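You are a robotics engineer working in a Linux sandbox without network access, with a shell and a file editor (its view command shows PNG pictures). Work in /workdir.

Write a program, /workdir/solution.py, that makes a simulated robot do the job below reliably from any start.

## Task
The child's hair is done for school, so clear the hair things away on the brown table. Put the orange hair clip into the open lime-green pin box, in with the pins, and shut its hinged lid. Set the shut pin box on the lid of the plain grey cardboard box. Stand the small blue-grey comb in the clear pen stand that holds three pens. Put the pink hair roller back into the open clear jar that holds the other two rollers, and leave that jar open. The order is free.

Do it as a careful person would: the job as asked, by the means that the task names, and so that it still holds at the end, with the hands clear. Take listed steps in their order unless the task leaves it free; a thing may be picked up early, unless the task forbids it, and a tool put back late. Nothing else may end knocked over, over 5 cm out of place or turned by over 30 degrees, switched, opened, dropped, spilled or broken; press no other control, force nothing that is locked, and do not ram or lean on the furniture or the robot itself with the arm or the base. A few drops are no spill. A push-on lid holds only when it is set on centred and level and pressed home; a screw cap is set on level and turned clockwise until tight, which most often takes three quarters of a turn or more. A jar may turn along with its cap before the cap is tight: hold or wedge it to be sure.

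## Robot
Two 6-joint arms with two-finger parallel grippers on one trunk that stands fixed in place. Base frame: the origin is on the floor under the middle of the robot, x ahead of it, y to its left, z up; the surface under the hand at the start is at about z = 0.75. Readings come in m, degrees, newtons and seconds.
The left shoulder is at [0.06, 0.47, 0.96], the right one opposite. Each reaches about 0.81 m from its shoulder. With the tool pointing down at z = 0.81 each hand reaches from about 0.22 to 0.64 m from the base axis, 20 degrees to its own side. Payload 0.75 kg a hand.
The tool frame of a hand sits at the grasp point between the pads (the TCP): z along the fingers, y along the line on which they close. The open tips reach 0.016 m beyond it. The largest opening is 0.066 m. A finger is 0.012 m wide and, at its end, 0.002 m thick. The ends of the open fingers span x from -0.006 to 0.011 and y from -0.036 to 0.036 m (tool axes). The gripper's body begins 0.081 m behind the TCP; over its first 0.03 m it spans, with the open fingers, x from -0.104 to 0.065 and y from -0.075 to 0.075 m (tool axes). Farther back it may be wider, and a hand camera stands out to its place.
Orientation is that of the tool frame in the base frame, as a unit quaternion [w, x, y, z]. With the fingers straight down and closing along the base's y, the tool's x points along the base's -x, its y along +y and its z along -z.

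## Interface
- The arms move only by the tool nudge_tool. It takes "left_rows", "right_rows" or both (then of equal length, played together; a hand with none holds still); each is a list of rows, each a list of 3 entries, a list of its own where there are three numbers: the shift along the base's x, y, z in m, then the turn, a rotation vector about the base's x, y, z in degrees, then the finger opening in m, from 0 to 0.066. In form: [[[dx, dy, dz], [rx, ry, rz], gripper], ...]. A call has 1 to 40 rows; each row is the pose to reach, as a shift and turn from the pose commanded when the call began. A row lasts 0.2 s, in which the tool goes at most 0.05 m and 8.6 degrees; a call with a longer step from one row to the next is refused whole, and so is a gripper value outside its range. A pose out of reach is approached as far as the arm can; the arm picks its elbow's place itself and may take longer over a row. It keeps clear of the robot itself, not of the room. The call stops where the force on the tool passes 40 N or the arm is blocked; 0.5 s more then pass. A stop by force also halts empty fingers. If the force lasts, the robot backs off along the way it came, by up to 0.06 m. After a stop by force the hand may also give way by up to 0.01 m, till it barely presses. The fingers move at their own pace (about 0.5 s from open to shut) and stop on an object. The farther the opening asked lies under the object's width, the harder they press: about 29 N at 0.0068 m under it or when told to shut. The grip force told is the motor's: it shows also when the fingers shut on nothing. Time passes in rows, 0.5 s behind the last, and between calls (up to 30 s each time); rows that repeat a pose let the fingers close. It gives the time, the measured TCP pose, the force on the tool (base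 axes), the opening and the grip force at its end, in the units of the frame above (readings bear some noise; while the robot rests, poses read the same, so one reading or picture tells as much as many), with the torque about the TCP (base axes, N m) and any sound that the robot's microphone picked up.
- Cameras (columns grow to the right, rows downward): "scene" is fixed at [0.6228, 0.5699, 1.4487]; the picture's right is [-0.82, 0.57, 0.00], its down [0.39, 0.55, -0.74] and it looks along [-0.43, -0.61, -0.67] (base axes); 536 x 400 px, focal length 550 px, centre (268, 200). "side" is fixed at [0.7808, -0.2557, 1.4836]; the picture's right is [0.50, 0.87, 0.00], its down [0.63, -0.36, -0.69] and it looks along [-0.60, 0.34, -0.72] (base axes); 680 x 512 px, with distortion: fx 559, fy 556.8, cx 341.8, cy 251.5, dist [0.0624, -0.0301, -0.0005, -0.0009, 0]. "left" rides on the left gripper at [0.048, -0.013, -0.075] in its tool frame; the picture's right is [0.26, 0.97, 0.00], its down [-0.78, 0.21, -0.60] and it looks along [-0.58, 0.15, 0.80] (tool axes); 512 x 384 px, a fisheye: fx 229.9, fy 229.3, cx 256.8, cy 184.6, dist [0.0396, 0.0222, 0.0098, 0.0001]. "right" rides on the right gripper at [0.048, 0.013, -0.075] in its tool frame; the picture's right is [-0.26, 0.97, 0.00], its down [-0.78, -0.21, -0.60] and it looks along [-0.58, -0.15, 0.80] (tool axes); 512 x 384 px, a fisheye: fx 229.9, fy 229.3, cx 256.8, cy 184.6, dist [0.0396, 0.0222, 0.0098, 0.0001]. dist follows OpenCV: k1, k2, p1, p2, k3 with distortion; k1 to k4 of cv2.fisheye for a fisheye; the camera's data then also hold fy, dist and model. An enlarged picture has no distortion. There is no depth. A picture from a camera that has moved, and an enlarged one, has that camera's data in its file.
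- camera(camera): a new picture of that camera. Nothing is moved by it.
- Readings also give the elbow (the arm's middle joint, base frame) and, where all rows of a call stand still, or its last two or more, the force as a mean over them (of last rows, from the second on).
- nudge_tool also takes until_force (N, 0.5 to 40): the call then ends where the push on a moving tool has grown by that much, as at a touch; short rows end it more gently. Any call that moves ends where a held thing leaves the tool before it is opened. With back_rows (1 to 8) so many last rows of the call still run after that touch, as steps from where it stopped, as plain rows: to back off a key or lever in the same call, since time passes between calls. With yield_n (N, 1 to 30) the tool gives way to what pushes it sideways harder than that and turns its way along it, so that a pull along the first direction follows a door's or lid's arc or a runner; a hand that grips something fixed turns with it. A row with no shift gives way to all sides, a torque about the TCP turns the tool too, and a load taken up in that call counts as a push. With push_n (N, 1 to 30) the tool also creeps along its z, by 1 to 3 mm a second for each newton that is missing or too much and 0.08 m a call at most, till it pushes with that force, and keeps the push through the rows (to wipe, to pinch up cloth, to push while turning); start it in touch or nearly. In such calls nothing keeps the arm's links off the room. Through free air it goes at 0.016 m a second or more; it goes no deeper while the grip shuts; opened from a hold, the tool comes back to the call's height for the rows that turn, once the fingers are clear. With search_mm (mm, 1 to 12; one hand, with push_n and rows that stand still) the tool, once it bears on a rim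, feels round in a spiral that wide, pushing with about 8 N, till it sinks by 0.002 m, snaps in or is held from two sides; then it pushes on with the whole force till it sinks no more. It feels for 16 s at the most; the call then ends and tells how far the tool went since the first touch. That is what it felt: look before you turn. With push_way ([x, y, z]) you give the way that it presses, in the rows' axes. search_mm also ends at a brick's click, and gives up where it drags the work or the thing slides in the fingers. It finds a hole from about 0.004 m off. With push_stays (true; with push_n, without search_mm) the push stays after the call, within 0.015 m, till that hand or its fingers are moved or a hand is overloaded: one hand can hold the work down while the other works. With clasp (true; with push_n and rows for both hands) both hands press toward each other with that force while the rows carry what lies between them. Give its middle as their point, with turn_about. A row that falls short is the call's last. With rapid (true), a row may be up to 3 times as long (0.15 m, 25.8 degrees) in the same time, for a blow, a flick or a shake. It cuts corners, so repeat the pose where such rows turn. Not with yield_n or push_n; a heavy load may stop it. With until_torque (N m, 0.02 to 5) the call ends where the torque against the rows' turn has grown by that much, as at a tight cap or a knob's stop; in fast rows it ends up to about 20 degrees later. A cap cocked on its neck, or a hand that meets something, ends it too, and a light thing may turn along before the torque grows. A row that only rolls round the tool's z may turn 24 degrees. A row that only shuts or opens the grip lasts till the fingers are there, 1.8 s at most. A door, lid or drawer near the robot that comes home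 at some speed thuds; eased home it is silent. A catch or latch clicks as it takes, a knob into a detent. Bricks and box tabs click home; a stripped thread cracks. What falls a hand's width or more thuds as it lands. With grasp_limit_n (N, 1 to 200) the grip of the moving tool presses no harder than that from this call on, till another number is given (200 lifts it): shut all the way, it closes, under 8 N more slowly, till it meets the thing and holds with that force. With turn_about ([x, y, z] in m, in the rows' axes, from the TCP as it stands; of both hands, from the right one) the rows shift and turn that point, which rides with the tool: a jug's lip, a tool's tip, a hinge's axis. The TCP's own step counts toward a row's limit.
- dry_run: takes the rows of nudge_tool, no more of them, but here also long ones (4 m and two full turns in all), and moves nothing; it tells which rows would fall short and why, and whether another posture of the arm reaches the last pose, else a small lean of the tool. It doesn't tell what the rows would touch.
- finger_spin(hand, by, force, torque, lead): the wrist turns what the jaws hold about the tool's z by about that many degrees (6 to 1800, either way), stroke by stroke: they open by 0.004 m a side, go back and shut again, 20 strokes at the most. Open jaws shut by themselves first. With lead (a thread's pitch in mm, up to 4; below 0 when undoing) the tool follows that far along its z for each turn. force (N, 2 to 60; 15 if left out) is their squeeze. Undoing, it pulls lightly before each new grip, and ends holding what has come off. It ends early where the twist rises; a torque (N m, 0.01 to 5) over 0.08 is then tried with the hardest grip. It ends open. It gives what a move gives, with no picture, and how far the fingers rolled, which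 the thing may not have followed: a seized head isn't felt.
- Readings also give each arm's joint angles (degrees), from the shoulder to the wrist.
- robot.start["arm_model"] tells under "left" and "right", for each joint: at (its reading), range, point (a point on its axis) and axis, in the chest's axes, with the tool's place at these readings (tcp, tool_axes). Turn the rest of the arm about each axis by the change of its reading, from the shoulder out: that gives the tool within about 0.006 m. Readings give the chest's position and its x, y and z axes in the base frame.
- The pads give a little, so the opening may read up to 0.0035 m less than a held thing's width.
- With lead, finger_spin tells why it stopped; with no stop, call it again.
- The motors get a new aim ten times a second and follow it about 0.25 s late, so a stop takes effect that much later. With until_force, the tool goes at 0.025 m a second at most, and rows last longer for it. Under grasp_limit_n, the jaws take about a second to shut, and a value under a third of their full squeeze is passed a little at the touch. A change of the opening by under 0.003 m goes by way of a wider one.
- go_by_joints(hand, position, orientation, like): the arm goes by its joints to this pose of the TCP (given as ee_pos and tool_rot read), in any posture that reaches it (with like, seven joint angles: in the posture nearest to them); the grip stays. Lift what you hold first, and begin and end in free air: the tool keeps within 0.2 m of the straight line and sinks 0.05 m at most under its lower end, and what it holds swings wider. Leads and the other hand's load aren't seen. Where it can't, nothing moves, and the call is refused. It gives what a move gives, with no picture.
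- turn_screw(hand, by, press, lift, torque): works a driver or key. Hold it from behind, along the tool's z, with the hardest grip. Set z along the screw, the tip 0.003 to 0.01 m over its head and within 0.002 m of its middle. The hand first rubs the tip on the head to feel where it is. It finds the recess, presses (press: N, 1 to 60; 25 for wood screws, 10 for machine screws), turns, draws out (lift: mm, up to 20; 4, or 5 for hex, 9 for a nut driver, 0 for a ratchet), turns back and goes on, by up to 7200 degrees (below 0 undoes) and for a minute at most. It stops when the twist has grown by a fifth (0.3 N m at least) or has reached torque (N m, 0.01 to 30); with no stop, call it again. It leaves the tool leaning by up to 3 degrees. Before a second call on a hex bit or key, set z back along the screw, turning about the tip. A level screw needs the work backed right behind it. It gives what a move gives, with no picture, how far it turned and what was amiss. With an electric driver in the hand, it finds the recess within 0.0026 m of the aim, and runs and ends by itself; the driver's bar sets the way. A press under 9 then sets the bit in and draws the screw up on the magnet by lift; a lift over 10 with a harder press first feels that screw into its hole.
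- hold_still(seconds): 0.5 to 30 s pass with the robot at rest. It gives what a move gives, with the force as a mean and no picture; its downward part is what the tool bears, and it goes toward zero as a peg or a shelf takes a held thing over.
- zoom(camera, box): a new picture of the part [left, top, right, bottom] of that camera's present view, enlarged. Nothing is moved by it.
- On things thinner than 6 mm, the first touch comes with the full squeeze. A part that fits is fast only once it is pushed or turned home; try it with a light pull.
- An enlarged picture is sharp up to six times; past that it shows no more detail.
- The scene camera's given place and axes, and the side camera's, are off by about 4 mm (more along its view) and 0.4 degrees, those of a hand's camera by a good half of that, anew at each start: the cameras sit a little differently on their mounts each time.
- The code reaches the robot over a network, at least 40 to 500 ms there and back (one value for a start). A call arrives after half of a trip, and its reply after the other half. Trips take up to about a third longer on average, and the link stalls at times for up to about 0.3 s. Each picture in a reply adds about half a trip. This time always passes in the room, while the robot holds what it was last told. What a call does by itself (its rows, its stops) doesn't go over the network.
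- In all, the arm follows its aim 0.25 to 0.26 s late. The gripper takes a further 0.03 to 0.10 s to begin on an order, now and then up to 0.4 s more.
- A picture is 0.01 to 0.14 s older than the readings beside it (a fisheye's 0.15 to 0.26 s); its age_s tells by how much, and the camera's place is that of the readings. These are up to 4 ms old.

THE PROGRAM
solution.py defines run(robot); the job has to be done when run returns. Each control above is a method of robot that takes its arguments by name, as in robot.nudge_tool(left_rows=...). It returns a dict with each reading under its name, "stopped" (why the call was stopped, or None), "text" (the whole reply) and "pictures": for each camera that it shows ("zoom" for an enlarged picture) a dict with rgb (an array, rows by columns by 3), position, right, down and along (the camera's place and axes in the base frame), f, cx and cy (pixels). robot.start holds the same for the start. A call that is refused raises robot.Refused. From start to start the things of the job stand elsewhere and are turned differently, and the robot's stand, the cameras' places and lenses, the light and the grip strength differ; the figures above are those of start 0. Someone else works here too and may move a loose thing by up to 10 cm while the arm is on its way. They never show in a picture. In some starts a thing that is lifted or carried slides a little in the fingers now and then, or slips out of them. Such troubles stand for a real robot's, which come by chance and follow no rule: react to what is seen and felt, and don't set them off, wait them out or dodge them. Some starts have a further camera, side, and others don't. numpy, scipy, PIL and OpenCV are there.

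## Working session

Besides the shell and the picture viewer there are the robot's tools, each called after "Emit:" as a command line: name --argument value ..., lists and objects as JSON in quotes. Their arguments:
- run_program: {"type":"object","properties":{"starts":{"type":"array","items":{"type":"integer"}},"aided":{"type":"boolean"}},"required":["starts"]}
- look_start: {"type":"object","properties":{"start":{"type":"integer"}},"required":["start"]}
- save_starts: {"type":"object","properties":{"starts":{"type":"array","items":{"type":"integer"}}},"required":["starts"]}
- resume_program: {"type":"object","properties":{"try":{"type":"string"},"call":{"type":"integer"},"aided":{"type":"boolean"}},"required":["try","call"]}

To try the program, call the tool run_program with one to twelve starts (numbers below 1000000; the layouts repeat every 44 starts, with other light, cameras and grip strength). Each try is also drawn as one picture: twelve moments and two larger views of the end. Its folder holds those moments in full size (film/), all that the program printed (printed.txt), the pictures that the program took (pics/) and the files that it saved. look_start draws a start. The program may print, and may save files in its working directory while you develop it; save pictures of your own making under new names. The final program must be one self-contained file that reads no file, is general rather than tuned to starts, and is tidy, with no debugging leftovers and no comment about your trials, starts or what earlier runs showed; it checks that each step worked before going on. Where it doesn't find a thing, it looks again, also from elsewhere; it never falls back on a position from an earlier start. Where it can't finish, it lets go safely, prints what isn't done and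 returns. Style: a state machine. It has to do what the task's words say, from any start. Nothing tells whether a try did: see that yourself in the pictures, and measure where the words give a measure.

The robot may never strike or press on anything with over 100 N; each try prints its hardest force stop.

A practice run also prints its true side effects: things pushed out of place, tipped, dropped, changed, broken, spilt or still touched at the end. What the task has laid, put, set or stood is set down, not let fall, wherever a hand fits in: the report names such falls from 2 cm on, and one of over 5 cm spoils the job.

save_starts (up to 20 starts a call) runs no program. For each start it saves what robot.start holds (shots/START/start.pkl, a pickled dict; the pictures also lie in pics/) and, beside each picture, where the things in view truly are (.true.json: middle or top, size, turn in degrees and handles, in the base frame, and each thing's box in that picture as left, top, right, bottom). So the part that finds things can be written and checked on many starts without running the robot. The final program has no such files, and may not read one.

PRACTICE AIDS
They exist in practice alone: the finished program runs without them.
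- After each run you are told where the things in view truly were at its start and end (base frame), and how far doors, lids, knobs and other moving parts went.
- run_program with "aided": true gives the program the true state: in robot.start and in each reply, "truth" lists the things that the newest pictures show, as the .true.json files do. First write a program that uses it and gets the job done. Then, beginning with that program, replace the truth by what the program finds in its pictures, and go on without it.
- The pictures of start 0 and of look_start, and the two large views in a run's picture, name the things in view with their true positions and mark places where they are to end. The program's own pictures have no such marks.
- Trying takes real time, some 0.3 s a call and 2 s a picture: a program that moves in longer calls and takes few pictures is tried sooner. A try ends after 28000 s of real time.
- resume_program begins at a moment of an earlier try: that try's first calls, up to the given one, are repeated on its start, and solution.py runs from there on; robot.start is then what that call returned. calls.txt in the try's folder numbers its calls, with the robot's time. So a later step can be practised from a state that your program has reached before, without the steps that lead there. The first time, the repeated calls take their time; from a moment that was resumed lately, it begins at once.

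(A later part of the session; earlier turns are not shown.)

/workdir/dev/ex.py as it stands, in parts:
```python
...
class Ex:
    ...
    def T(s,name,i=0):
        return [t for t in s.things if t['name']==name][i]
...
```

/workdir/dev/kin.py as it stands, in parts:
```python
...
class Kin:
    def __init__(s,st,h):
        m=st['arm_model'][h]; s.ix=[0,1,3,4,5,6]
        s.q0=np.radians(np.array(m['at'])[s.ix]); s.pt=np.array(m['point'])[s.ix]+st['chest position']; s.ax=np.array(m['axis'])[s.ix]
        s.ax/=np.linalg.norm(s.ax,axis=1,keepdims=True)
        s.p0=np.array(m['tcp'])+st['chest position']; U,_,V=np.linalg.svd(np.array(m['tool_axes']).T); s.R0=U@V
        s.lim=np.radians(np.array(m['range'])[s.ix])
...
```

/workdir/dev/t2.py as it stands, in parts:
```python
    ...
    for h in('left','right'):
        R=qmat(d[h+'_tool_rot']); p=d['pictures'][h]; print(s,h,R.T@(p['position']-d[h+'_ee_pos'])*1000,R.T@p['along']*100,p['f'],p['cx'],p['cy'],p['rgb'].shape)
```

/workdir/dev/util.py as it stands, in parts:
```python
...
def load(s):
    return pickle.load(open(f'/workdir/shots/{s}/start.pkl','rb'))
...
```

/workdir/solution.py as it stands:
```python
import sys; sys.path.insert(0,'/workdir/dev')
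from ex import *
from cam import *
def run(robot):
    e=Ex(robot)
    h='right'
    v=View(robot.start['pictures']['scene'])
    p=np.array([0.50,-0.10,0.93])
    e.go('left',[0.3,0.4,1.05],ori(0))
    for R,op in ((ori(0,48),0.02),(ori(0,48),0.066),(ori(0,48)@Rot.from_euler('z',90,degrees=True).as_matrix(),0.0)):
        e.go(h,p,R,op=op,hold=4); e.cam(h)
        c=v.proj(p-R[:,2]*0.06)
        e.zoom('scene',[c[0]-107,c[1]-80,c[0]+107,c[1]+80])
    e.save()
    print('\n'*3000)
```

View /workdir/v/a.png

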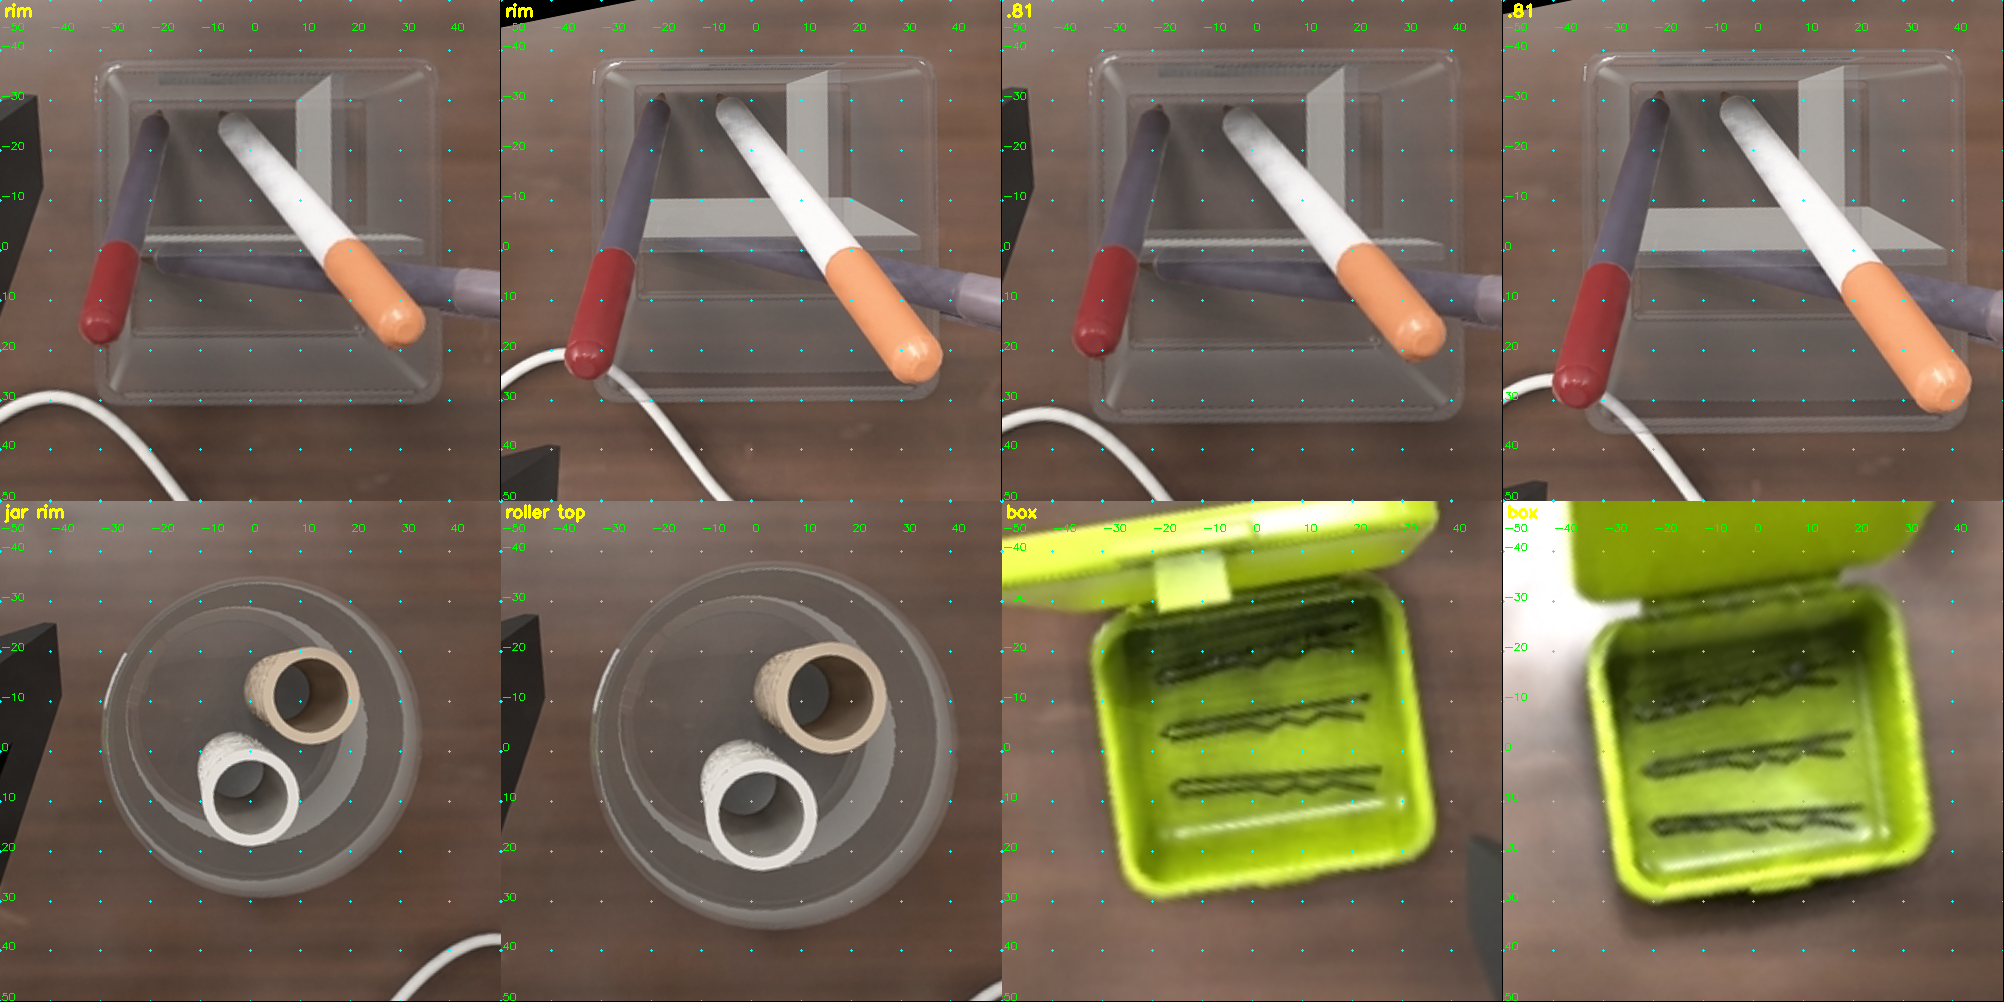

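```bash
mkdir -p /workdir/src; cd /workdir/src; cat > 10_base.py <<'EOF'
import copy
from collections import namedtuple

import cv2
import numpy as np
from scipy.spatial.transform import Rotation

TABLE = 0.75
UP = np.array([0.0, 0.0, 1.0])
DOWNWARD = np.diag([-1.0, 1.0, -1.0])
RAD = np.pi / 180


class Trouble(Exception):
    """A step did not work out; the state machine decides what to try next."""


# ---------------------------------------------------------------- geometry

def turn(axis, angle):
    """Rotation matrices about coordinate axis 0, 1 or 2, for any array of angles."""
    angle = np.asarray(angle, float)
    i, j = (axis + 1) % 3, (axis + 2) % 3
    R = np.zeros(angle.shape + (3, 3))
    R[..., axis, axis] = 1
    R[..., i, i] = R[..., j, j] = np.cos(angle)
    R[..., j, i] = np.sin(angle)
    R[..., i, j] = -R[..., j, i]
    return R


def from_rotvec(v):
    return Rotation.from_rotvec(v).as_matrix()


def to_rotvec(R):
    return Rotation.from_matrix(R).as_rotvec()


def wrap(angle):
    return (angle + np.pi) % (2 * np.pi) - np.pi


def norm(v):
    return np.linalg.norm(v, axis=-1)


def unit(v):
    return v / (norm(v)[..., None] + 1e-12)


def blur(image, sigma):
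    return cv2.GaussianBlur(image, (0, 0), sigma)


def grid(*axes):
    """Every combination of the given values, one a row."""
    return np.stack(np.meshgrid(*axes, indexing="ij"), -1).reshape(-1, len(axes)).astype(float)


class Pose:
    """A rigid transform, or an array of them."""

    def __init__(self, p=(0, 0, 0), R=np.eye(3)):
        p, R = np.asarray(p, float), np.asarray(R, float)
        shape = np.broadcast_shapes(p.shape[:-1], R.shape[:-2])
        self.p, self.R = np.broadcast_to(p, shape + (3,)), np.broadcast_to(R, shape + (3, 3))

    def __matmul__(self, other):
        return Pose(self.p + (self.R @ other.p[..., None])[..., 0], self.R @ other.R)

    def __getitem__(self, index):
        return Pose(self.p[index], self.R[index])

    def __len__(self):
        return len(self.p)

    def inv(self):
        R = self.R.swapaxes(-1, -2)
        return Pose(-(R @ self.p[..., None])[..., 0], R)

    def apply(self, points):
        return points @ self.R.swapaxes(-1, -2) + self.p[..., None, :]

    def shifted(self, by):
        return Pose(self.p + by, self.R)

    def nudged(self, step):
        """Shifted by step[:3] and turned about its own origin by the rotation vector step[3:]."""
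        return Pose(self.p + step[..., :3], from_rotvec(step[..., 3:]) @ self.R)

    def step_to(self, other):
        return np.concatenate([other.p - self.p, to_rotvec(other.R @ self.R.swapaxes(-1, -2))], -1)

    @property
    def yaw(self):
        return np.arctan2(self.R[..., 1, 0], self.R[..., 0, 0])


def standing(x, y, yaw=0.0, z=TABLE):
    return Pose(np.stack(np.broadcast_arrays(x, y, z), -1), turn(2, yaw))


def kalman(x, P, H, innovation, noise):
    gain = P @ H.T @ np.linalg.inv(H @ P @ H.T + noise)
    P = P - gain @ H @ P
    return x + gain @ innovation, (P + P.T) / 2


EOF
cat > 20_view.py <<'EOF'
# ---------------------------------------------------------------- pictures

class View:
    """A picture with its lens and its camera's pose."""

    def __init__(self, picture):
        self.rgb = picture["rgb"]
        u, _, vt = np.linalg.svd(np.array([picture[k] for k in ("right", "down", "along")], float).T)
        self.pose = Pose(picture["position"], u @ vt)
        self.f = np.array([picture["f"], picture.get("fy", picture["f"])], float)
        self.c = np.array([picture["cx"], picture["cy"]], float) - 0.5
        self.lens = picture.get("model")
        self.k = np.array(picture.get("dist", ()), float)
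        self.hidden = np.zeros(self.rgb.shape[:2], bool)
        self.wood = None

    def at(self, pose):
        view = copy.copy(self)
        view.pose = pose
        return view

    def pixels(self, X):
        """Pixels of points given in the camera's frame."""
        if self.lens == "fisheye":
            r = np.hypot(X[..., 0], X[..., 1]) + 1e-12
            t = np.minimum(np.arctan2(r, X[..., 2]), 1.6)
            u = X[..., :2] * (t * np.polyval(np.r_[self.k[::-1], 1], t * t) / r)[..., None]
        else:
            u = X[..., :2] / np.maximum(X[..., 2:], 1e-4)
            if self.lens:
                k1, k2, p1, p2, k3 = self.k
                x, y = np.clip(u[..., 0], -1.2, 1.2), np.clip(u[..., 1], -1.2, 1.2)
                r2 = x * x + y * y
                g = 1 + r2 * (k1 + r2 * (k2 + r2 * k3))
                u = np.stack([x * g + 2 * p1 * x * y + p2 * (r2 + 2 * x * x),
                              y * g + p1 * (r2 + 2 * y * y) + 2 * p2 * x * y], -1)
        return u * self.f + self.c

    def project(self, points):
        return self.pixels((points - self.pose.p) @ self.pose.R)

    def sample(self, image, points):
        """The image's values where a 2-d array of world points is seen, zero outside it."""
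        px = np.clip(self.project(points), -1e4, 1e4).astype(np.float32)
        return cv2.remap(image, px[..., 0], px[..., 1], cv2.INTER_LINEAR)

    def find_wood(self):
        """The table's typical colour in this picture, against which all colours are judged."""
        spots = grid(np.arange(0.25, 0.7, 0.006), np.arange(-0.3, 0.4, 0.006), [TABLE]).reshape(75, -1, 3)
        r, g, b = (c := self.sample(self.rgb, spots).reshape(-1, 3).astype(np.float32)).T
        brown = (r > 1.12 * g) & (g > 0.95 * b) & (g < 1.5 * b) & (r > 45) & (r < 1.9 * g)
        self.wood = np.median(c[brown], 0) if brown.sum() > 50 else np.float32([125, 90, 78])

    def tones(self, smooth=0.6):
        """Log brightness, red over green and green over blue, each relative to the table's."""
        if self.wood is None:
            self.find_wood()
        L = np.log((blur(self.rgb.astype(np.float32), smooth) + 1) / self.wood)
        return L.mean(-1), L[..., 0] - L[..., 1], L[..., 1] - L[..., 2]

    def bare(self):
        """Pixels that look like the bare table."""
        light, rg, gb = self.tones()
        redness = np.log(self.wood[0] / self.wood[1])
        return ((light > -0.55) & (light < 0.45) & (rg > -0.6 * redness) & (rg < 0.22) & (np.abs(gb) < 0.15)
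                & ~self.hidden)


class TableMap:
    """A top view of the table's wood grain; matching a picture to it tells where its camera truly is."""

    ORIGIN = np.array([0.1, -0.55])
    SHAPE = (850, 1200)
    CELL = 0.001

    def __init__(self):
        self.total = np.zeros(self.SHAPE, np.float32)
        self.weight = np.zeros(self.SHAPE, np.float32)
        self.grain = np.zeros(self.SHAPE, np.float32)
        self.random = np.random.default_rng(0)

    def _window(self, view):
        height = view.pose.p[2] - TABLE
        middle = view.pose.p[:2] + view.pose.R[:2, 2] * height
        reach = min(0.1 + 1.2 * height, 0.3 + 0.15 * height)
        low, high = (np.clip((middle + s * reach - self.ORIGIN) / self.CELL, lo, np.array(self.SHAPE) - 60 + lo)
                     .astype(int) // 2 * 2 for s, lo in ((-1, 0), (1, 60)))
        return slice(low[0], high[0]), slice(low[1], high[1])

    @staticmethod
    def _texture(view):
        bare = cv2.erode(view.bare().astype(np.uint8), np.ones((3, 3), np.uint8), borderValue=0)
        grey = np.log(view.rgb.astype(np.float32) @ np.float32([0.4, 0.45, 0.15]) + 5)
        return np.dstack([grey, bare.astype(np.float32)])

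    def _flatten(self, view, texture, window):
        """The picture's grain on the map's cells: band-passed, of even contrast, with its weight."""
        xs, ys = (self.ORIGIN[i] + self.CELL * np.arange(window[i].start, window[i].stop) for i in (0, 1))
        points = grid(xs, ys, [TABLE]).reshape(len(xs), len(ys), 3)
        grey, bare = view.sample(texture, points).transpose(2, 0, 1)
        footprint = ((points - view.pose.p) ** 2).sum(-1) / (view.pose.p[2] - TABLE) / view.f[0]
        mask = ((bare > 0.99) & (footprint < 0.004)).astype(np.float32)
        wide = blur(mask, 5)
        grain = blur(grey * mask, 1) / (blur(mask, 1) + 1e-4) - blur(grey * mask, 5) / (wide + 1e-4)
        mask *= wide > 0.5
        contrast = np.sqrt(blur(grain * grain * mask, 7.5) / (blur(mask, 7.5) + 1e-4) + 0.008 ** 2)
        weight = (mask / (1 + (footprint / 0.0018) ** 2)).astype(np.float32)
        return (np.clip(grain / contrast, -3, 3) * mask).astype(np.float32), weight, points

    def add(self, view):
        grain, weight, _ = self._flatten(view, self._texture(view), tuple(slice(0, n) for n in self.SHAPE))
        self.total += grain * weight
        self.weight += weight
        self.grain = self.total / (self.weight + 0.1)

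    def _search(self, view, texture, spread):
        """The likeliest camera pose, from the match scores of many small patches."""
        window = self._window(view)
        grain, weight, points = (a[::2, ::2] for a in self._flatten(view, texture, window))
        half, far = 10, 28
        padded = np.pad(self.grain[::2, ::2], far + half)
        scores, centres = [], []
        for i in range(half, grain.shape[0] - half, half + 2):
            for j in range(half, grain.shape[1] - half, half + 2):
                patch = np.s_[i - half:i + half + 1, j - half:j + half + 1]
                if (weight[patch] > 0).mean() < 0.5:
                    continue
                a, b, size = window[0].start // 2 + i, window[1].start // 2 + j, 2 * (far + half) + 1
                score = cv2.matchTemplate(padded[a:a + size, b:b + size], grain[patch] * weight[patch], cv2.TM_CCORR)
                score[[0, -1]] = score[:, [0, -1]] = 0
                scores.append(cv2.resize(score, None, fx=2, fy=2, interpolation=cv2.INTER_CUBIC))
                centres.append(points[i, j])
        if len(scores) < 8:
            return view.pose
        scores, centres = np.array(scores), np.float32(centres)
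        rays = np.float32(centres - view.pose.p).T

        def rate(steps):
            d = np.float32(from_rotvec(steps[:, 3:])) @ rays
            eye = np.float32(view.pose.p + steps[:, :3])
            run = (TABLE - eye[:, 2:]) / np.minimum(d[:, 2], -1e-3)
            u, v = (np.clip((eye[:, k:k + 1] + d[:, k] * run - centres[:, k]) / self.CELL + 2 * far + 1,
                            0, 4 * far + 1).astype(np.int32) for k in (0, 1))
            return scores[np.arange(len(scores)), u, v].sum(1)

        tries = 6 if np.trace(spread[3:, 3:]) > (1.5 * RAD) ** 2 else 1
        steps = self.random.multivariate_normal(np.zeros(6), spread, (tries, 5000))
        rating, steps = np.concatenate([rate(s) for s in steps]), steps.reshape(-1, 6)
        height = view.pose.p[2] - TABLE
        for keep, kids, scale in ((50 * tries, 20, 1), (25 * tries, 30, 0.7), (10 * tries, 50, 0.4), (10, 100, 0.2)):
            steps = steps[np.argsort(-rating)[:keep]]
            noise = self.random.normal(size=(keep, kids, 6)) * [0.002, 0.002, 0.003, 0.012, 0.012, 0.012] * scale
            noise[..., :2] += noise[..., [4, 3]] * [0.9 * height, -0.9 * height]
            noise[:, 0] = 0
            steps = steps[:, None] + noise
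            rating = rate(steps.reshape(-1, 6)).reshape(keep, kids)
            steps, rating = steps[np.arange(keep), rating.argmax(1)], rating.max(1)
        return view.pose.nudged(steps[rating.argmax()])

    def _align(self, view, texture):
        """Dense alignment; gives the pose, its covariance and how well the grain agrees."""
        window = self._window(view)
        known, trust = self.grain[window], self.weight[window] / (self.weight[window] + 0.3)
        for _ in range(6):
            grain, weight, points = self._flatten(view, texture, window)
            agree = blur(grain * known, 8) / np.sqrt(blur(grain * grain, 8) * blur(known * known, 8) + 1e-3)
            both = cv2.erode((weight * trust > 0).astype(np.uint8), np.ones((3, 3), np.uint8))
            w = weight * trust * both * np.clip(agree, 0, 1) ** 2
            use = w > 0.01
            use[1::2] = False
            if use.sum() < 1000:
                return view.pose, None, 0.0
            d, w = points[use] - view.pose.p, w[use][:, None]

            def slopes(image):
                gx, gy = (g[use] / self.CELL for g in np.gradient(image))
                g = np.stack([gx, gy, -(gx * d[:, 0] + gy * d[:, 1]) / d[:, 2]], -1)
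                return np.hstack([g, np.cross(d, g)])

            A, B = slopes(known), slopes(grain)
            H = (A * w).T @ B
            H = (H + H.T) / 2
            if np.linalg.eigvalsh(H)[0] <= 0:
                return view.pose, None, 0.0
            step = np.linalg.solve(H, ((A + B) / 2 * w).T @ (grain - known)[use])
            view = view.at(view.pose.nudged(step))
            if norm(step[:3]) < 2e-4 and norm(step[3:]) < 1e-3:
                break
        w = weight * (trust > 0.2)
        match = (grain * known * w).sum() / np.sqrt((grain * grain * w).sum() * (known * known * w).sum() + 1e-9)
        return view.pose, 4 * np.linalg.inv(H), match

    def locate(self, view, spread):
        """The camera's true pose and its covariance, or None where the grain doesn't match."""
        texture = self._texture(view)
        best = (None, None, 0.45)
        for widen in (1.5, 2.5, 4):
            floor = np.diag([0.001 ** 2] * 3 + [(0.3 * RAD) ** 2] * 3)
            found = self._align(view.at(self._search(view, texture, widen * (spread + floor))), texture)
            if found[2] > best[2]:
                best = found
            if best[2] > 0.6:
                break
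        self.match = best[2]
        return None if best[0] is None else best[:2]


EOF
cat > 30_arm.py <<'EOF'
# ---------------------------------------------------------------- arms

FULLY_OPEN = 0.066
TIP = 0.016


class Arm:
    """One arm: its kinematics, what its joints' friction does, and how far its readings are off."""

    def __init__(self, robot, name):
        self.robot, self.name = robot, name
        model = robot.start["arm_model"][name]
        point = np.array(model["point"])
        self.shoulder = point[1] + robot.start["chest position"]
        upper = point[3] - point[1]
        self.lengths = norm(upper), norm(point[5] - point[3]), norm(np.array(model["tcp"]) - point[5])
        self.crook = np.arctan2(norm(upper[:2]), upper[2]) - model["at"][1] * RAD
        self.limits = np.array(model["range"])[[0, 1, 3, 4, 5, 6]] * RAD
        self.read(robot.start)
        self.aim = self.reading
        self.asked = min(self.opening, FULLY_OPEN)
        self.mount = self.reading.inv() @ View(robot.start["pictures"][name]).pose

        # A joint comes to rest at its aim plus a bias, short by a dead band: [bias, band] for each.
        self.lag = np.array([[0, 0.2], [0, 1.1], [0.8, 0.5], [0, 0.4], [-0.4, 0.3], [0, 0.3]]) * RAD
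        self.lag_cov = np.tile(np.diag([0.7, 0.2]) ** 2 * RAD ** 2, (6, 1, 1))

        # Joint offsets (6), the map's frame against the base (6), the camera's mount (6), sag (2).
        self.errors = np.zeros(20)
        self.error_cov = np.diag(np.r_[[3 * RAD] * 6, [0.006] * 3, [0.4 * RAD] * 3,
                                       [0.0025] * 3, [0.25 * RAD] * 3, [1.5 * RAD] * 2] ** 2)
        tcp = self._slopes(lambda e: self.true_pose(self.q, e))[:3] * (np.arange(20) < 6)
        self.errors, self.error_cov = kalman(self.errors, self.error_cov, tcp, np.zeros(3), 0.006 ** 2 * np.eye(3))

    def read(self, reply):
        w, x, y, z = reply[self.name + "_tool_rot"]
        self.reading = Pose(reply[self.name + "_ee_pos"], Rotation.from_quat([x, y, z, w]).as_matrix())
        self.q = self.inverse(self.reading)
        self.opening = reply[self.name + "_opening"]

    # Kinematics, in the robot's own frame.

    def forward(self, q):
        swing = turn(2, q[..., 0])
        upper, fore = swing @ turn(1, q[..., 1] + self.crook), swing @ turn(1, q[..., 1] + q[..., 2])
        R = fore @ turn(2, q[..., 3]) @ turn(1, q[..., 4]) @ turn(2, q[..., 5])
        return Pose(self.shoulder + sum(n * M[..., 2] for n, M in zip(self.lengths, (upper, fore, R))), R)

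    def inverse(self, pose):
        a, b, c = self.lengths
        wrist = pose.p - c * pose.R[..., 2] - self.shoulder
        bend = np.arccos(np.clip((norm(wrist) ** 2 - a * a - b * b) / (2 * a * b), -1, 1))
        lean = np.arctan2(norm(wrist[..., :2]), wrist[..., 2]) - np.arctan2(b * np.sin(bend), a + b * np.cos(bend))
        swing = np.arctan2(wrist[..., 1], wrist[..., 0])
        W = (turn(2, swing) @ turn(1, lean + bend)).swapaxes(-1, -2) @ pose.R
        return np.stack([swing, lean - self.crook, bend + self.crook, np.arctan2(W[..., 1, 2], W[..., 0, 2]),
                         np.arccos(np.clip(W[..., 2, 2], -1, 1)), np.arctan2(W[..., 2, 1], -W[..., 2, 0])], -1)

    def slack(self, q):
        """How far the joints are from their limits, a straight elbow and a straight wrist; below 0 is out."""
        low = np.maximum(self.limits[:, 0] + 4 * RAD, np.array([-180, -180, 26, -180, 12, -180]) * RAD)
        high = self.limits[:, 1] - np.array([4, 2.5, 25, 4, 4, 4]) * RAD
        return np.minimum(q - low, high - q).min(-1)

    # The true pose, in the map's frame.

    def _offsets(self, q, errors):
        upper, fore = np.sin(q[..., 1] + self.crook), np.sin(q[..., 1] + q[..., 2])
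        offsets = np.zeros(q.shape) + errors[:6]
        offsets[..., 1] += errors[18] * (upper + 0.6 * fore - 1)
        offsets[..., 2] += errors[19] * (fore - 0.9)
        return offsets

    @staticmethod
    def _map_frame(errors):
        middle = Pose([0.45, 0, TABLE])
        return middle.nudged(errors[6:12]) @ middle.inv()

    def true_pose(self, q, errors=None):
        errors = self.errors if errors is None else errors
        return self._map_frame(errors) @ self.forward(q + self._offsets(q, errors))

    def joints_for(self, pose):
        q = self.inverse(self._map_frame(self.errors).inv() @ pose)
        return q - self._offsets(q, self.errors)

    @property
    def pose(self):
        return self.true_pose(self.q)

    def lens_pose(self, errors=None):
        """The camera's pose in the tool's frame."""
        return self.mount.nudged((self.errors if errors is None else errors)[12:18])

    def _camera(self, errors):
        return self.true_pose(self.q, errors) @ self.lens_pose(errors)

    def _slopes(self, pose_of):
        here = pose_of(self.errors)
        return np.array([here.step_to(pose_of(self.errors + e)) for e in 1e-5 * np.eye(20)]).T / 1e-5

    def locate(self, view, table):
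        """Finds the true pose of this hand's picture on the map and learns the arm's errors from it."""
        H, expected = self._slopes(self._camera), self._camera(self.errors)
        found = table.locate(view.at(expected), H @ self.error_cov @ H.T)
        if found:
            for _ in range(2):
                H = self._slopes(self._camera)
                noise = found[1] + np.diag([0.0002 ** 2] * 3 + [(0.06 * RAD) ** 2] * 3)
                before = self.errors if _ == 0 else before
                miss = self._camera(self.errors).step_to(found[0]) + H @ (self.errors - before)
                self.errors, cov = kalman(before, self.error_cov, H, miss, noise)
            self.error_cov = cov
        view.pose = self._camera(self.errors)
        return found is not None

    # Moving.

    def _send(self, aims, **options):
        """Plays the aims as rows, in as many calls as that takes; gives why it stopped, if it did."""
        poses = self.forward(np.array(aims))
        index = 0
        while index < len(poses):
            rows, last = [], np.zeros(6)
            while index < len(poses) and len(rows) < 36 and norm(last[3:]) < 110 * RAD:
                step = self.aim.step_to(poses[index])
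                parts = int(max(norm(step[:3] - last[:3]) / 0.048, norm(step[3:] - last[3:]) / (8.2 * RAD))) + 1
                rows += list(np.linspace(last, step, parts + 1)[1:])
                last, index = step, index + 1
            rows = [[r[:3].tolist(), (r[3:] / RAD).tolist(), self.asked] for r in rows]
            reply = self.robot.nudge_tool(**{self.name + "_rows": rows}, **options)
            self.read(reply)
            self.aim = poses[index - 1]
            if reply["stopped"]:
                self.aim = self.forward(self.q - self.lag[:, 0])
                self.lag_cov[:, 0, 0] += (0.7 * RAD) ** 2
                return reply["stopped"]
        return None

    def follow(self, path, touching=False):
        """Runs through joint positions, aiming past each by the dead band, then eases off to rest there."""
        start = self.q
        way, aims, last = np.zeros(6), [], start
        for q in path:
            moves = np.abs(q - last) > 0.02 * RAD
            way, last = np.where(moves, np.sign(q - last), way), np.where(moves, q, last)
            aims.append(q - self.lag[:, 0] + way * self.lag[:, 1])
        edge = aims[-1]
        stopped = self._send(aims + [edge, edge, path[-1] - self.lag[:, 0]])
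        travel = np.abs(self.q - start)
        self.error_cov[range(6), range(6)] += (0.12 * RAD) ** 2 * np.minimum(travel / (15 * RAD), 3)
        self.error_cov[range(6, 9), range(6, 9)] += 0.0004 ** 2 * min(travel.max() / (15 * RAD), 3)
        if stopped:
            raise Trouble(f"the {self.name} arm stopped: {stopped}")
        if not touching:
            self._learn_lag(edge, way, travel)

    def _learn_lag(self, edge, way, travel):
        for j in range(6):
            self.lag_cov[j] += np.diag([0.2, 0.04]) ** 2 * RAD ** 2 * min(0.03 + travel.max() / (15 * RAD), 3)
            H = np.array([[1, -way[j]]])
            miss = self.q[j] - edge[j] - H @ self.lag[j]
            if way[j]:
                self.lag[j], self.lag_cov[j] = kalman(self.lag[j], self.lag_cov[j], H, miss, (0.08 * RAD) ** 2)
        self.lag[:, 1] = np.clip(self.lag[:, 1], 0.05 * RAD, 2 * RAD)

    def line_to(self, goal, speed=0.012):
        """The joint positions along a straight line; speed is in metres a row."""
        step = self.pose.step_to(goal)
        count = int(max(norm(step[:3]) / speed, norm(step[3:]) / (5 * RAD))) + 1
        return self.joints_for(self.pose.nudged(np.linspace(0, 1, count + 1)[1:, None] * step))

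    def move(self, goal, speed=0.012, within=None, touching=False):
        """Goes straight to the goal; with within, corrects until it is that near."""
        path = self.line_to(goal, speed)
        if self.slack(path).min() < min(-2 * RAD, self.slack(self.q) - RAD):
            raise Trouble(f"the {self.name} arm can't reach along that line")
        self.follow(path, touching)
        for _ in range(4 if within else 0):
            miss = self.pose.step_to(goal)
            if norm(miss[:3]) + 0.04 * norm(miss[3:]) < within:
                break
            self.follow([self.joints_for(goal)])

    def grip(self, opening):
        """Sets the fingers and waits for them; gives the opening that they reach."""
        self.asked = float(np.clip(opening, 0, FULLY_OPEN))
        reply = self.robot.nudge_tool(**{self.name + "_rows": [[[0, 0, 0], [0, 0, 0], self.asked]] * 4})
        self.read(reply)
        return self.opening


EOF
cd ..; cat > dev/build.py <<'EOF'
import glob,sys
# usage: build.py [extra dev files...]   -> /workdir/solution.py ; with no extras gives the clean program
parts=[open(f).read() for f in sorted(glob.glob('/workdir/src/[0-9]*.py'))]
core=''.join(parts).rstrip()+'\n'
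open('/workdir/dev/core.py','w').write(core)
extra=''.join('\n\n'+open('/workdir/dev/'+f).read() for f in sys.argv[1:])
open('/workdir/solution.py','w').write(core+extra)
EOF
cat > dev/rec.py <<'EOF'
# development only: records every call, keeps prints out of the tool's reply
import pickle as _pk, time as _time, traceback as _tb, builtins as _bi
_OUT=open('out.txt','w')
def print(*a,**k): _bi.print(*a,**k,file=_OUT); _OUT.flush()
np.set_printoptions(suppress=True,precision=1,linewidth=200)
LOG=[]
def _pack(r):
    r=dict(r); r['pictures']={c:{**p,'rgb':cv2.imencode('.png',p['rgb'])[1]} for c,p in (r.get('pictures') or {}).items()}
    return r
class Rec:
    def __init__(s,robot): s._r=robot; s.start=robot.start; s.Refused=robot.Refused; s.n=0; s.truth=robot.start.get('truth'); LOG.append(('start',{},_pack(robot.start)))
    def __getattr__(s,name):
        def call(**k):
            r=getattr(s._r,name)(**k); s.n+=1; LOG.append((name,k,_pack(r))); s.truth=r.get('truth') or s.truth
            if r.get('stopped'): print('   !! stopped',s.n,r['stopped'])
            for key in r:
                if 'sound' in key or 'hear' in key: print('   ~~',s.n,key,r[key])
            return r
        return call
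def note(tag,**k): LOG.append(('note',tag,copy.deepcopy(k)))
_inner=run
def run(robot):
    t0=_time.time()
    try: _inner(Rec(robot))
    except BaseException: print(_tb.format_exc()); raise
    finally:
        print('real %.0f s, cpu %.0f s, calls %d'%(_time.time()-t0,_time.process_time(),sum(l[0]!='note' for l in LOG)))
        _pk.dump(LOG,open('log.pkl','wb'))
EOF
cat > dev/x_collect.py <<'EOF'
def aim_at(arm,X,height,tilts=(0,10,20,30,40,50),yaw=0):
    for t in tilts:
        az=np.arctan2(*(X[:2]-arm.shoulder[:2])[::-1])
        R=turn(2,az)@turn(1,-t*RAD)@turn(2,yaw)@DOWNWARD
        P=Pose(X-R[:,2]*height,R)
        if arm.slack(arm.joints_for(P))>2*RAD: return P
def goto(arm,P):
    q=arm.joints_for(P); n=int(max(np.abs(q-arm.q).max()/(5*RAD),1))+1
    arm.follow(np.linspace(arm.q,q,n+1)[1:])
    e=arm.pose.step_to(P); k=0; errs=[norm(e[:3])*1000]
    while norm(e[:3])+0.04*norm(e[3:])>0.0007 and k<4:
        arm.follow([arm.joints_for(P)]); e=arm.pose.step_to(P); k+=1; errs.append(norm(e[:3])*1000)
    print('  goto',arm.name,np.array(errs),'lag',arm.lag[:,0]/RAD,arm.lag[:,1]/RAD)
def run(robot):
    arms={h:Arm(robot,h) for h in('left','right')}
    table=TableMap(); T={}
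    for t in robot.start['truth']:
        if t['name']=='hair roller' and t['foot_top_z'][0]>0.752: continue
        T[t['name']]=np.array(t['centre'])
    park={h:Pose([0.28,0.47*s,1.05],DOWNWARD) for h,s in(('left',1),('right',-1))}
    for h in arms: goto(arms[h],park[h])
    table.add(View(robot.start['pictures']['scene']))
    v=View(robot.camera(camera='scene')['pictures']['scene']); table.add(v); note('view',name='scene',pose=(v.pose.p,v.pose.R))
    if 'side' in robot.start['pictures']:
        v=View(robot.camera(camera='side')['pictures']['side'])
        f=table.locate(v,np.diag([0.007**2]*3+[(0.6*RAD)**2]*3)); print('side',table.match,f and v.pose.step_to(f[0])*[1e3,1e3,1e3,57,57,57])
        if f: v.pose=f[0]; table.add(v); note('view',name='side',pose=(v.pose.p,v.pose.R))
    def look(a,name,add=False):
        v=View(robot.camera(camera=a.name)['pictures'][a.name]); before=a.pose; t0=_time.time()
        ok=a.locate(v,table); d=before.step_to(a.pose)
        print('look',a.name,name,ok,'%.2f'%table.match,d[:3]*1000,d[3:]/RAD,'%.1fs'%(_time.time()-t0))
        note('view',name=name,hand=a.name,pose=(v.pose.p,v.pose.R),tool=(a.pose.p,a.pose.R),ok=ok)
        if ok and add: table.add(v)
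    for h,s,things in (('right',-1,('pin box','orange hair clip','hair roller')),('left',1,('fine comb','roller jar','pen stand','gift box lid'))):
        a=arms[h]
        for x,y in ((0.27,0.16),(0.42,0.22)):
            goto(a,Pose([x,s*y,1.0],DOWNWARD)); look(a,'survey',True)
        for n in things:
            X=T[n].copy(); X[2]={'pin box':0.77,'hair roller':0.81,'roller jar':0.84,'pen stand':0.85}.get(n,X[2])
            P=aim_at(a,X,0.16); 
            if P is None: continue
            goto(a,P); 
            if n in('pen stand','roller jar'):
                look(a,n)
                for yw in (-70,70): goto(a,aim_at(a,X,0.085,yaw=yw*RAD)); look(a,n)
            else:
                goto(a,aim_at(a,X,0.11)); look(a,n)
            goto(a,P)
        print(h,'errors',a.errors[:6]/RAD,a.errors[6:9]*1e3,a.errors[9:12]/RAD,a.errors[12:15]*1e3,a.errors[18:]/RAD)
        goto(a,park[h])
EOF
python3 dev/build.py x_collect.py rec.py; cd dev; python3 -c "
from core import *; from util import load
class R: start=load(0)
for h in('left','right'):
    a=Arm(R,h); print(a.lengths,a.crook/RAD,np.round(a.q/RAD,1),R.start[h+'_joint angles'],a.forward(a.q).step_to(a.reading).round(6),a.slack(a.q)/RAD)
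"
```

```text
(np.float64(0.3058961588513331), np.float64(0.30000409997198374), np.float64(0.19971424586143072)) 11.226540480969728 [-51.4  14.   78.3   0.   88.4 -51.2] [51.4, 14.0, 0.0, 78.3, 0.0, 88.4, 51.3] [ 0. -0.  0. -0. -0.  0.] 33.593145837964386
(np.float64(0.30588955523194966), np.float64(0.2999934165944313), np.float64(0.19981914322706917)) 11.228995358998374 [51.3 13.7 78.7 -0.  88.3 51.2] [51.3, 13.7, 0.0, 78.7, 0.1, 88.4, 51.2] [ 0.  0.  0.  0. -0. -0.] 33.69085351352511
```

Emit:
run_program --starts '[1]' --aided true

```text
start 1: the program ran to its end; ended at 290 s after 166 calls; force stops 0; side effects: none; picture: runs/010_start1/film.png
truly, at the start (base frame, m): orange hair clip middle [0.506, -0.211, 0.751], turned 165.0 degrees; pin box middle [0.636, -0.175, 0.76], turned 109.0 degrees; pin box lid middle [0.599, -0.187, 0.799], turned to 101.1 degrees (shut 0.0, open 115.0); gift box lid middle [0.601, 0.092, 0.811], turned -45.0 degrees; fine comb middle [0.284, 0.001, 0.751], turned -45.0 degrees; pen stand middle [0.382, 0.141, 0.788], turned -45.0 degrees; hair roller middle [0.556, -0.128, 0.78], turned 38.0 degrees; roller jar middle [0.46, 0.035, 0.794], turned -45.0 degrees; pen middle [0.396, 0.118, 0.811], turned -46.0 degrees; pen middle [0.373, 0.141, 0.812], turned -42.0 degrees; pen middle [0.381, 0.157, 0.808], turned -44.0 degrees; hair roller middle [0.445, 0.04, 0.784], turned -100.0 degrees; hair roller middle [0.471, 0.046, 0.784], turned -100.0 degrees; charging plug middle [0.445, 0.225, 0.753], turned -174.0 degrees; gift box middle [0.601, 0.092, 0.779], turned -45.0 degrees; folded notice middle [0.304, 0.366, 0.765], its own corners [[0.27, 0.282, 0.75], [0.295, 0.284, 0.807], [0.279, 0.443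, 0.807], [0.253, 0.441, 0.75]], 53% lying open
truly, at the end (base frame, m): orange hair clip middle [0.506, -0.211, 0.751], turned 165.0 degrees; pin box middle [0.636, -0.175, 0.76], turned 109.0 degrees; pin box lid middle [0.599, -0.187, 0.799], turned to 101.1 degrees (shut 0.0, open 115.0); gift box lid middle [0.601, 0.092, 0.811], turned -45.0 degrees; fine comb middle [0.284, 0.001, 0.751], turned -45.0 degrees; pen stand middle [0.382, 0.141, 0.788], turned -45.0 degrees; hair roller middle [0.556, -0.128, 0.78], turned 38.0 degrees; roller jar middle [0.46, 0.035, 0.794], turned -45.0 degrees; folded notice middle [0.304, 0.366, 0.765], its own corners [[0.27, 0.282, 0.75], [0.295, 0.284, 0.807], [0.279, 0.443, 0.807], [0.253, 0.441, 0.75]], 53% lying open; phone middle [0.419, 0.352, 0.754], turned -174.0 degrees; pen middle [0.381, 0.157, 0.808], turned -44.0 degrees; pen middle [0.373, 0.141, 0.812], turned -42.0 degrees; charging plug middle [0.445, 0.225, 0.753], turned -174.0 degrees; pen middle [0.396, 0.118, 0.811], turned -46.0 degrees; right wardrobe door middle [-0.001, 0.811, 1.019], turned to 0.0 degrees (shut 0.0, open 88.0); orange hair clip jaw middle [0.503, -0.211, 0.758], turned to -0.0 degrees (shut 0.0, open 26.0)
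truly, parts that move: pin box lid turns from 0 (shut) to 115 (open) degrees: 101.1 at the start, 101.1 to 101.1 on the way, 101.1 at the end; orange hair clip jaw turns from 0 (shut) to 26 (open) degrees: -0 at the start, -0 to -0 on the way, -0 at the end; right wardrobe door turns from 0 (shut) to 88 (open) degrees: 0 at the start, 0 to 0 on the way, 0 at the end
```

```bash
cd /workdir; cat $(ls -d runs/* | tail -1)/out.txt
```

```text
  goto left [13.2  2.5  3.6  1.2  1.2] lag [ 1.2 -0.1 -1.3 -1.1  1.5  1.2] [0.1 0.8 0.4 0.3 0.2 0.2]
  goto right [7.2 2.3 1.  0.9 1.4] lag [-0.9 -0.1 -0.2  0.9  0.8 -0.9] [0.1 0.7 0.6 0.2 0.2 0.3]
side 0.50782555 [-10.3   0.4  -0.6   0.1  -0.3  -0.5]
  goto right [3.8 0.4] lag [ 0.  -0.3  0.1  0.   0.2 -0. ] [0.1 0.8 0.7 0.1 0.2 0.1]
look right survey True 0.57 [-0.8 -1.   1.1] [-2.9 -3.4  1.1] 1.4s
  goto right [3.4 0.7 2.6 4.5 2.6] lag [-0.2 -0.2  0.6  0.3 -0.2 -0.2] [0.1 0.8 0.4 0.1 0.2 0.2]
look right survey True 0.73 [-1.4 -0.8  0.7] [ 0.1 -0.3 -0.1] 0.3s
  goto right [5.1 6.5 4.4 4.  1.9] lag [-0.4  1.   0.5  1.   0.1 -0.8] [0.1 1.  0.3 0.1 0.1 0.1]
  goto right [7.1 0.8 1.2 0.6] lag [-0.4  0.4  1.   1.1 -0.2 -0.8] [0.1 1.2 0.4 0.1 0.1 0.1]
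look right pin box True 0.80 [-1.  -4.5 -2.9] [-0.1 -0.  -0.2] 0.3s
  goto right [6.2 3.9 6.1 2.2 1.1] lag [-0.4  0.9  0.8  1.1 -0.1 -1. ] [0.1 1.3 0.2 0.1 0.1 0.1]
  goto right [5.4 1.2 0.5 0.3] lag [-0.4  0.6  0.7  0.9  0.1 -0.5] [0.1 1.3 0.2 0.1 0.1 0.1]
  goto right [1.3 2.  0.9 1.1 2.2] lag [-0.3  0.3  1.1  0.9 -0.2 -0.3] [0.1 1.3 0.2 0.1 0.2 0.1]
look right orange hair clip True 0.76 [ 0.4  0.9 -1.7] [ 0. -0.  0.] 0.2s
  goto right [1.9 2.2 0.8 0.8 1.3] lag [-0.4  0.5  0.8  0.9 -0.  -0.5] [0.1 1.2 0.2 0.1 0.1 0.1]
  goto right [5.5 2.2 0.8 1.6 1. ] lag [-0.3  1.   1.1  0.9 -0.3 -0.5] [0.1 1.2 0.2 0.1 0.1 0.1]
  goto right [5.3 0.1] lag [-0.3  0.6  1.   0.8 -0.2 -0.5] [0.1 1.2 0.2 0.1 0.1 0.1]
look right hair roller True 0.76 [-0.3 -0.1  0.4] [ 0. -0.  0.] 0.3s
  goto right [5.5 1.5 3.6 4.8 0.9] lag [-0.3  0.8  0.8  0.9 -0.  -0.3] [0.1 1.4 0.2 0.1 0.2 0.1]
right errors [ 1.4 -0.1  0.7 -4.2 -0.3  0.9] [-3.9  1.2  0. ] [-0.2 -0.2 -0.3] [-0.4  1.7 -3.1] [-0.2  0. ]
  goto right [14.8  5.4  0.8  1.5  1.5] lag [-1.1  0.1 -0.6  0.8  0.8 -1.1] [0.1 0.9 0.4 0.1 0.2 0.1]
  goto left [6.4 1.4 1.1 0.7 0.9] lag [-0.1 -0.2 -0.1 -0.   0.3 -0.1] [0.1 0.9 0.5 0.3 0.1 0.1]
look left survey True 0.73 [ 1.   0.7 -3.3] [ 3.  -3.7 -3. ] 0.5s
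  goto left [3.4 0.9 0.8 1.2 1. ] lag [ 0.  -0.2  0.2 -0.5  0.3 -0.1] [0.2 0.9 0.6 0.2 0.1 0.2]
look left survey True 0.77 [-0.7  0.3  0.7] [ 0.1 -0.1  0. ] 0.4s
  goto left [3.1 3.2 2.9 4.7 1.1] lag [ 0.5  0.5  0.3 -1.1  0.3  0.6] [0.2 1.1 0.4 0.2 0.1 0.2]
  goto left [2.7 1.9 1.6 1.1 0.3] lag [ 0.5 -0.1  0.9 -1.2  0.1  0.7] [0.2 1.1 0.4 0.2 0.1 0.2]
look left fine comb True 0.61 [-0.1  1.1 -2.3] [0.4 0.2 0.1] 0.2s
  goto left [0.9 2.9 2.  1.9 1.5] lag [ 0.5  0.1  0.7 -1.   0.2  0.7] [0.1 1.1 0.4 0.1 0.1 0.2]
  goto left [2.6 3.4 2.  1.2 1.4] lag [ 0.6  1.2 -0.6 -1.3  0.7  0.5] [0.1 1.3 0.6 0.1 0.1 0.2]
look left roller jar True 0.73 [-0.6 -0.4 -0.4] [-0.  -0.1 -0. ] 0.5s
  goto left [2.5 1.  3.4 1.8 1.6] lag [ 0.5  2.  -2.2 -1.1  3.4  0.6] [0.2 1.3 0.7 0.1 0.1 0.1]
look left roller jar True 0.69 [0.7 0.2 0.2] [ 0.   0.1 -0. ] 0.3s
  goto left [1.2 4.5 1.3 1.  0.8] lag [-0.2 -0.2  1.5  0.4 -0.8 -0.3] [0.1 1.3 0.6 0.1 0.1 0.1]
look left roller jar True 0.67 [-0.5  0.4 -0.3] [-0.1 -0.1  0.1] 0.3s
  goto left [3.2 2.1 0.9 1.1 2.9] lag [ 0.4  1.1 -0.6 -1.2  0.8  0.3] [0.1 1.5 0.4 0.1 0.1 0.1]
  goto left [5.3 3.5 0.8 1.  1.1] lag [ 0.4  0.6 -0.5 -1.1  0.7  0.3] [0.1 1.2 0.4 0.1 0.1 0.2]
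look left pen stand True 0.76 [ 0.4 -0.4 -0.5] [ 0.1  0.1 -0.1] 0.3s
  goto left [2.6 1.  1.  1.3 0.7] lag [ 0.5  1.3 -1.7 -1.1  2.8  0.6] [0.1 1.2 0.3 0.1 0.1 0.2]
look left pen stand True 0.72 [-0.  -0.2  0.1] [ 0.   0.  -0.1] 0.4s
  goto left [7.7 4.6 1.9 2.1 3. ] lag [-0.2  0.4  0.6  0.3  0.  -0.3] [0.2 1.2 0.5 0.1 0.2 0.1]
look left pen stand True 0.79 [ 0.1 -0.   0.1] [-0.1 -0.1  0.1] 0.4s
  goto left [6.4 1.2 0.8 0.9 0.5] lag [ 0.4  0.5 -0.6 -1.1  1.   0.2] [0.1 1.3 0.5 0.1 0.1 0.2]
  goto left [5.6 2.  1.2 3.6 2.3] lag [ 0.4  0.5  0.2 -1.2  0.7  0.7] [0.1 1.3 0.7 0.1 0.1 0.1]
  goto left [1.2 0.8 3.1 4.4 3.4] lag [ 0.4  0.5  1.  -1.3 -0.   0.8] [0.1 1.5 0.8 0.1 0.1 0.1]
look left gift box lid True 0.79 [-0.6 -0.2  0.2] [0. 0. 0.] 0.2s
  goto left [2.  1.5 2.2 1.3 1. ] lag [ 0.4  0.6  0.7 -1.3  0.3  0.8] [0.1 1.5 0.7 0.1 0.2 0.1]
left errors [-1.9 -0.1  0.4  4.8  0.2  0.2] [-1.6 -1.6 -3.6] [ 0.3 -0.1  0.1] [ 0.5 -0.5 -0.5] [-0.  0.]
  goto left [14.8  4.7  5.7  2.6  2.2] lag [ 1.2 -0.4 -1.  -1.1  1.5  1.1] [0.1 1.  0.5 0.1 0.1 0.1]
real 304 s, cpu 11 s, calls 167
```

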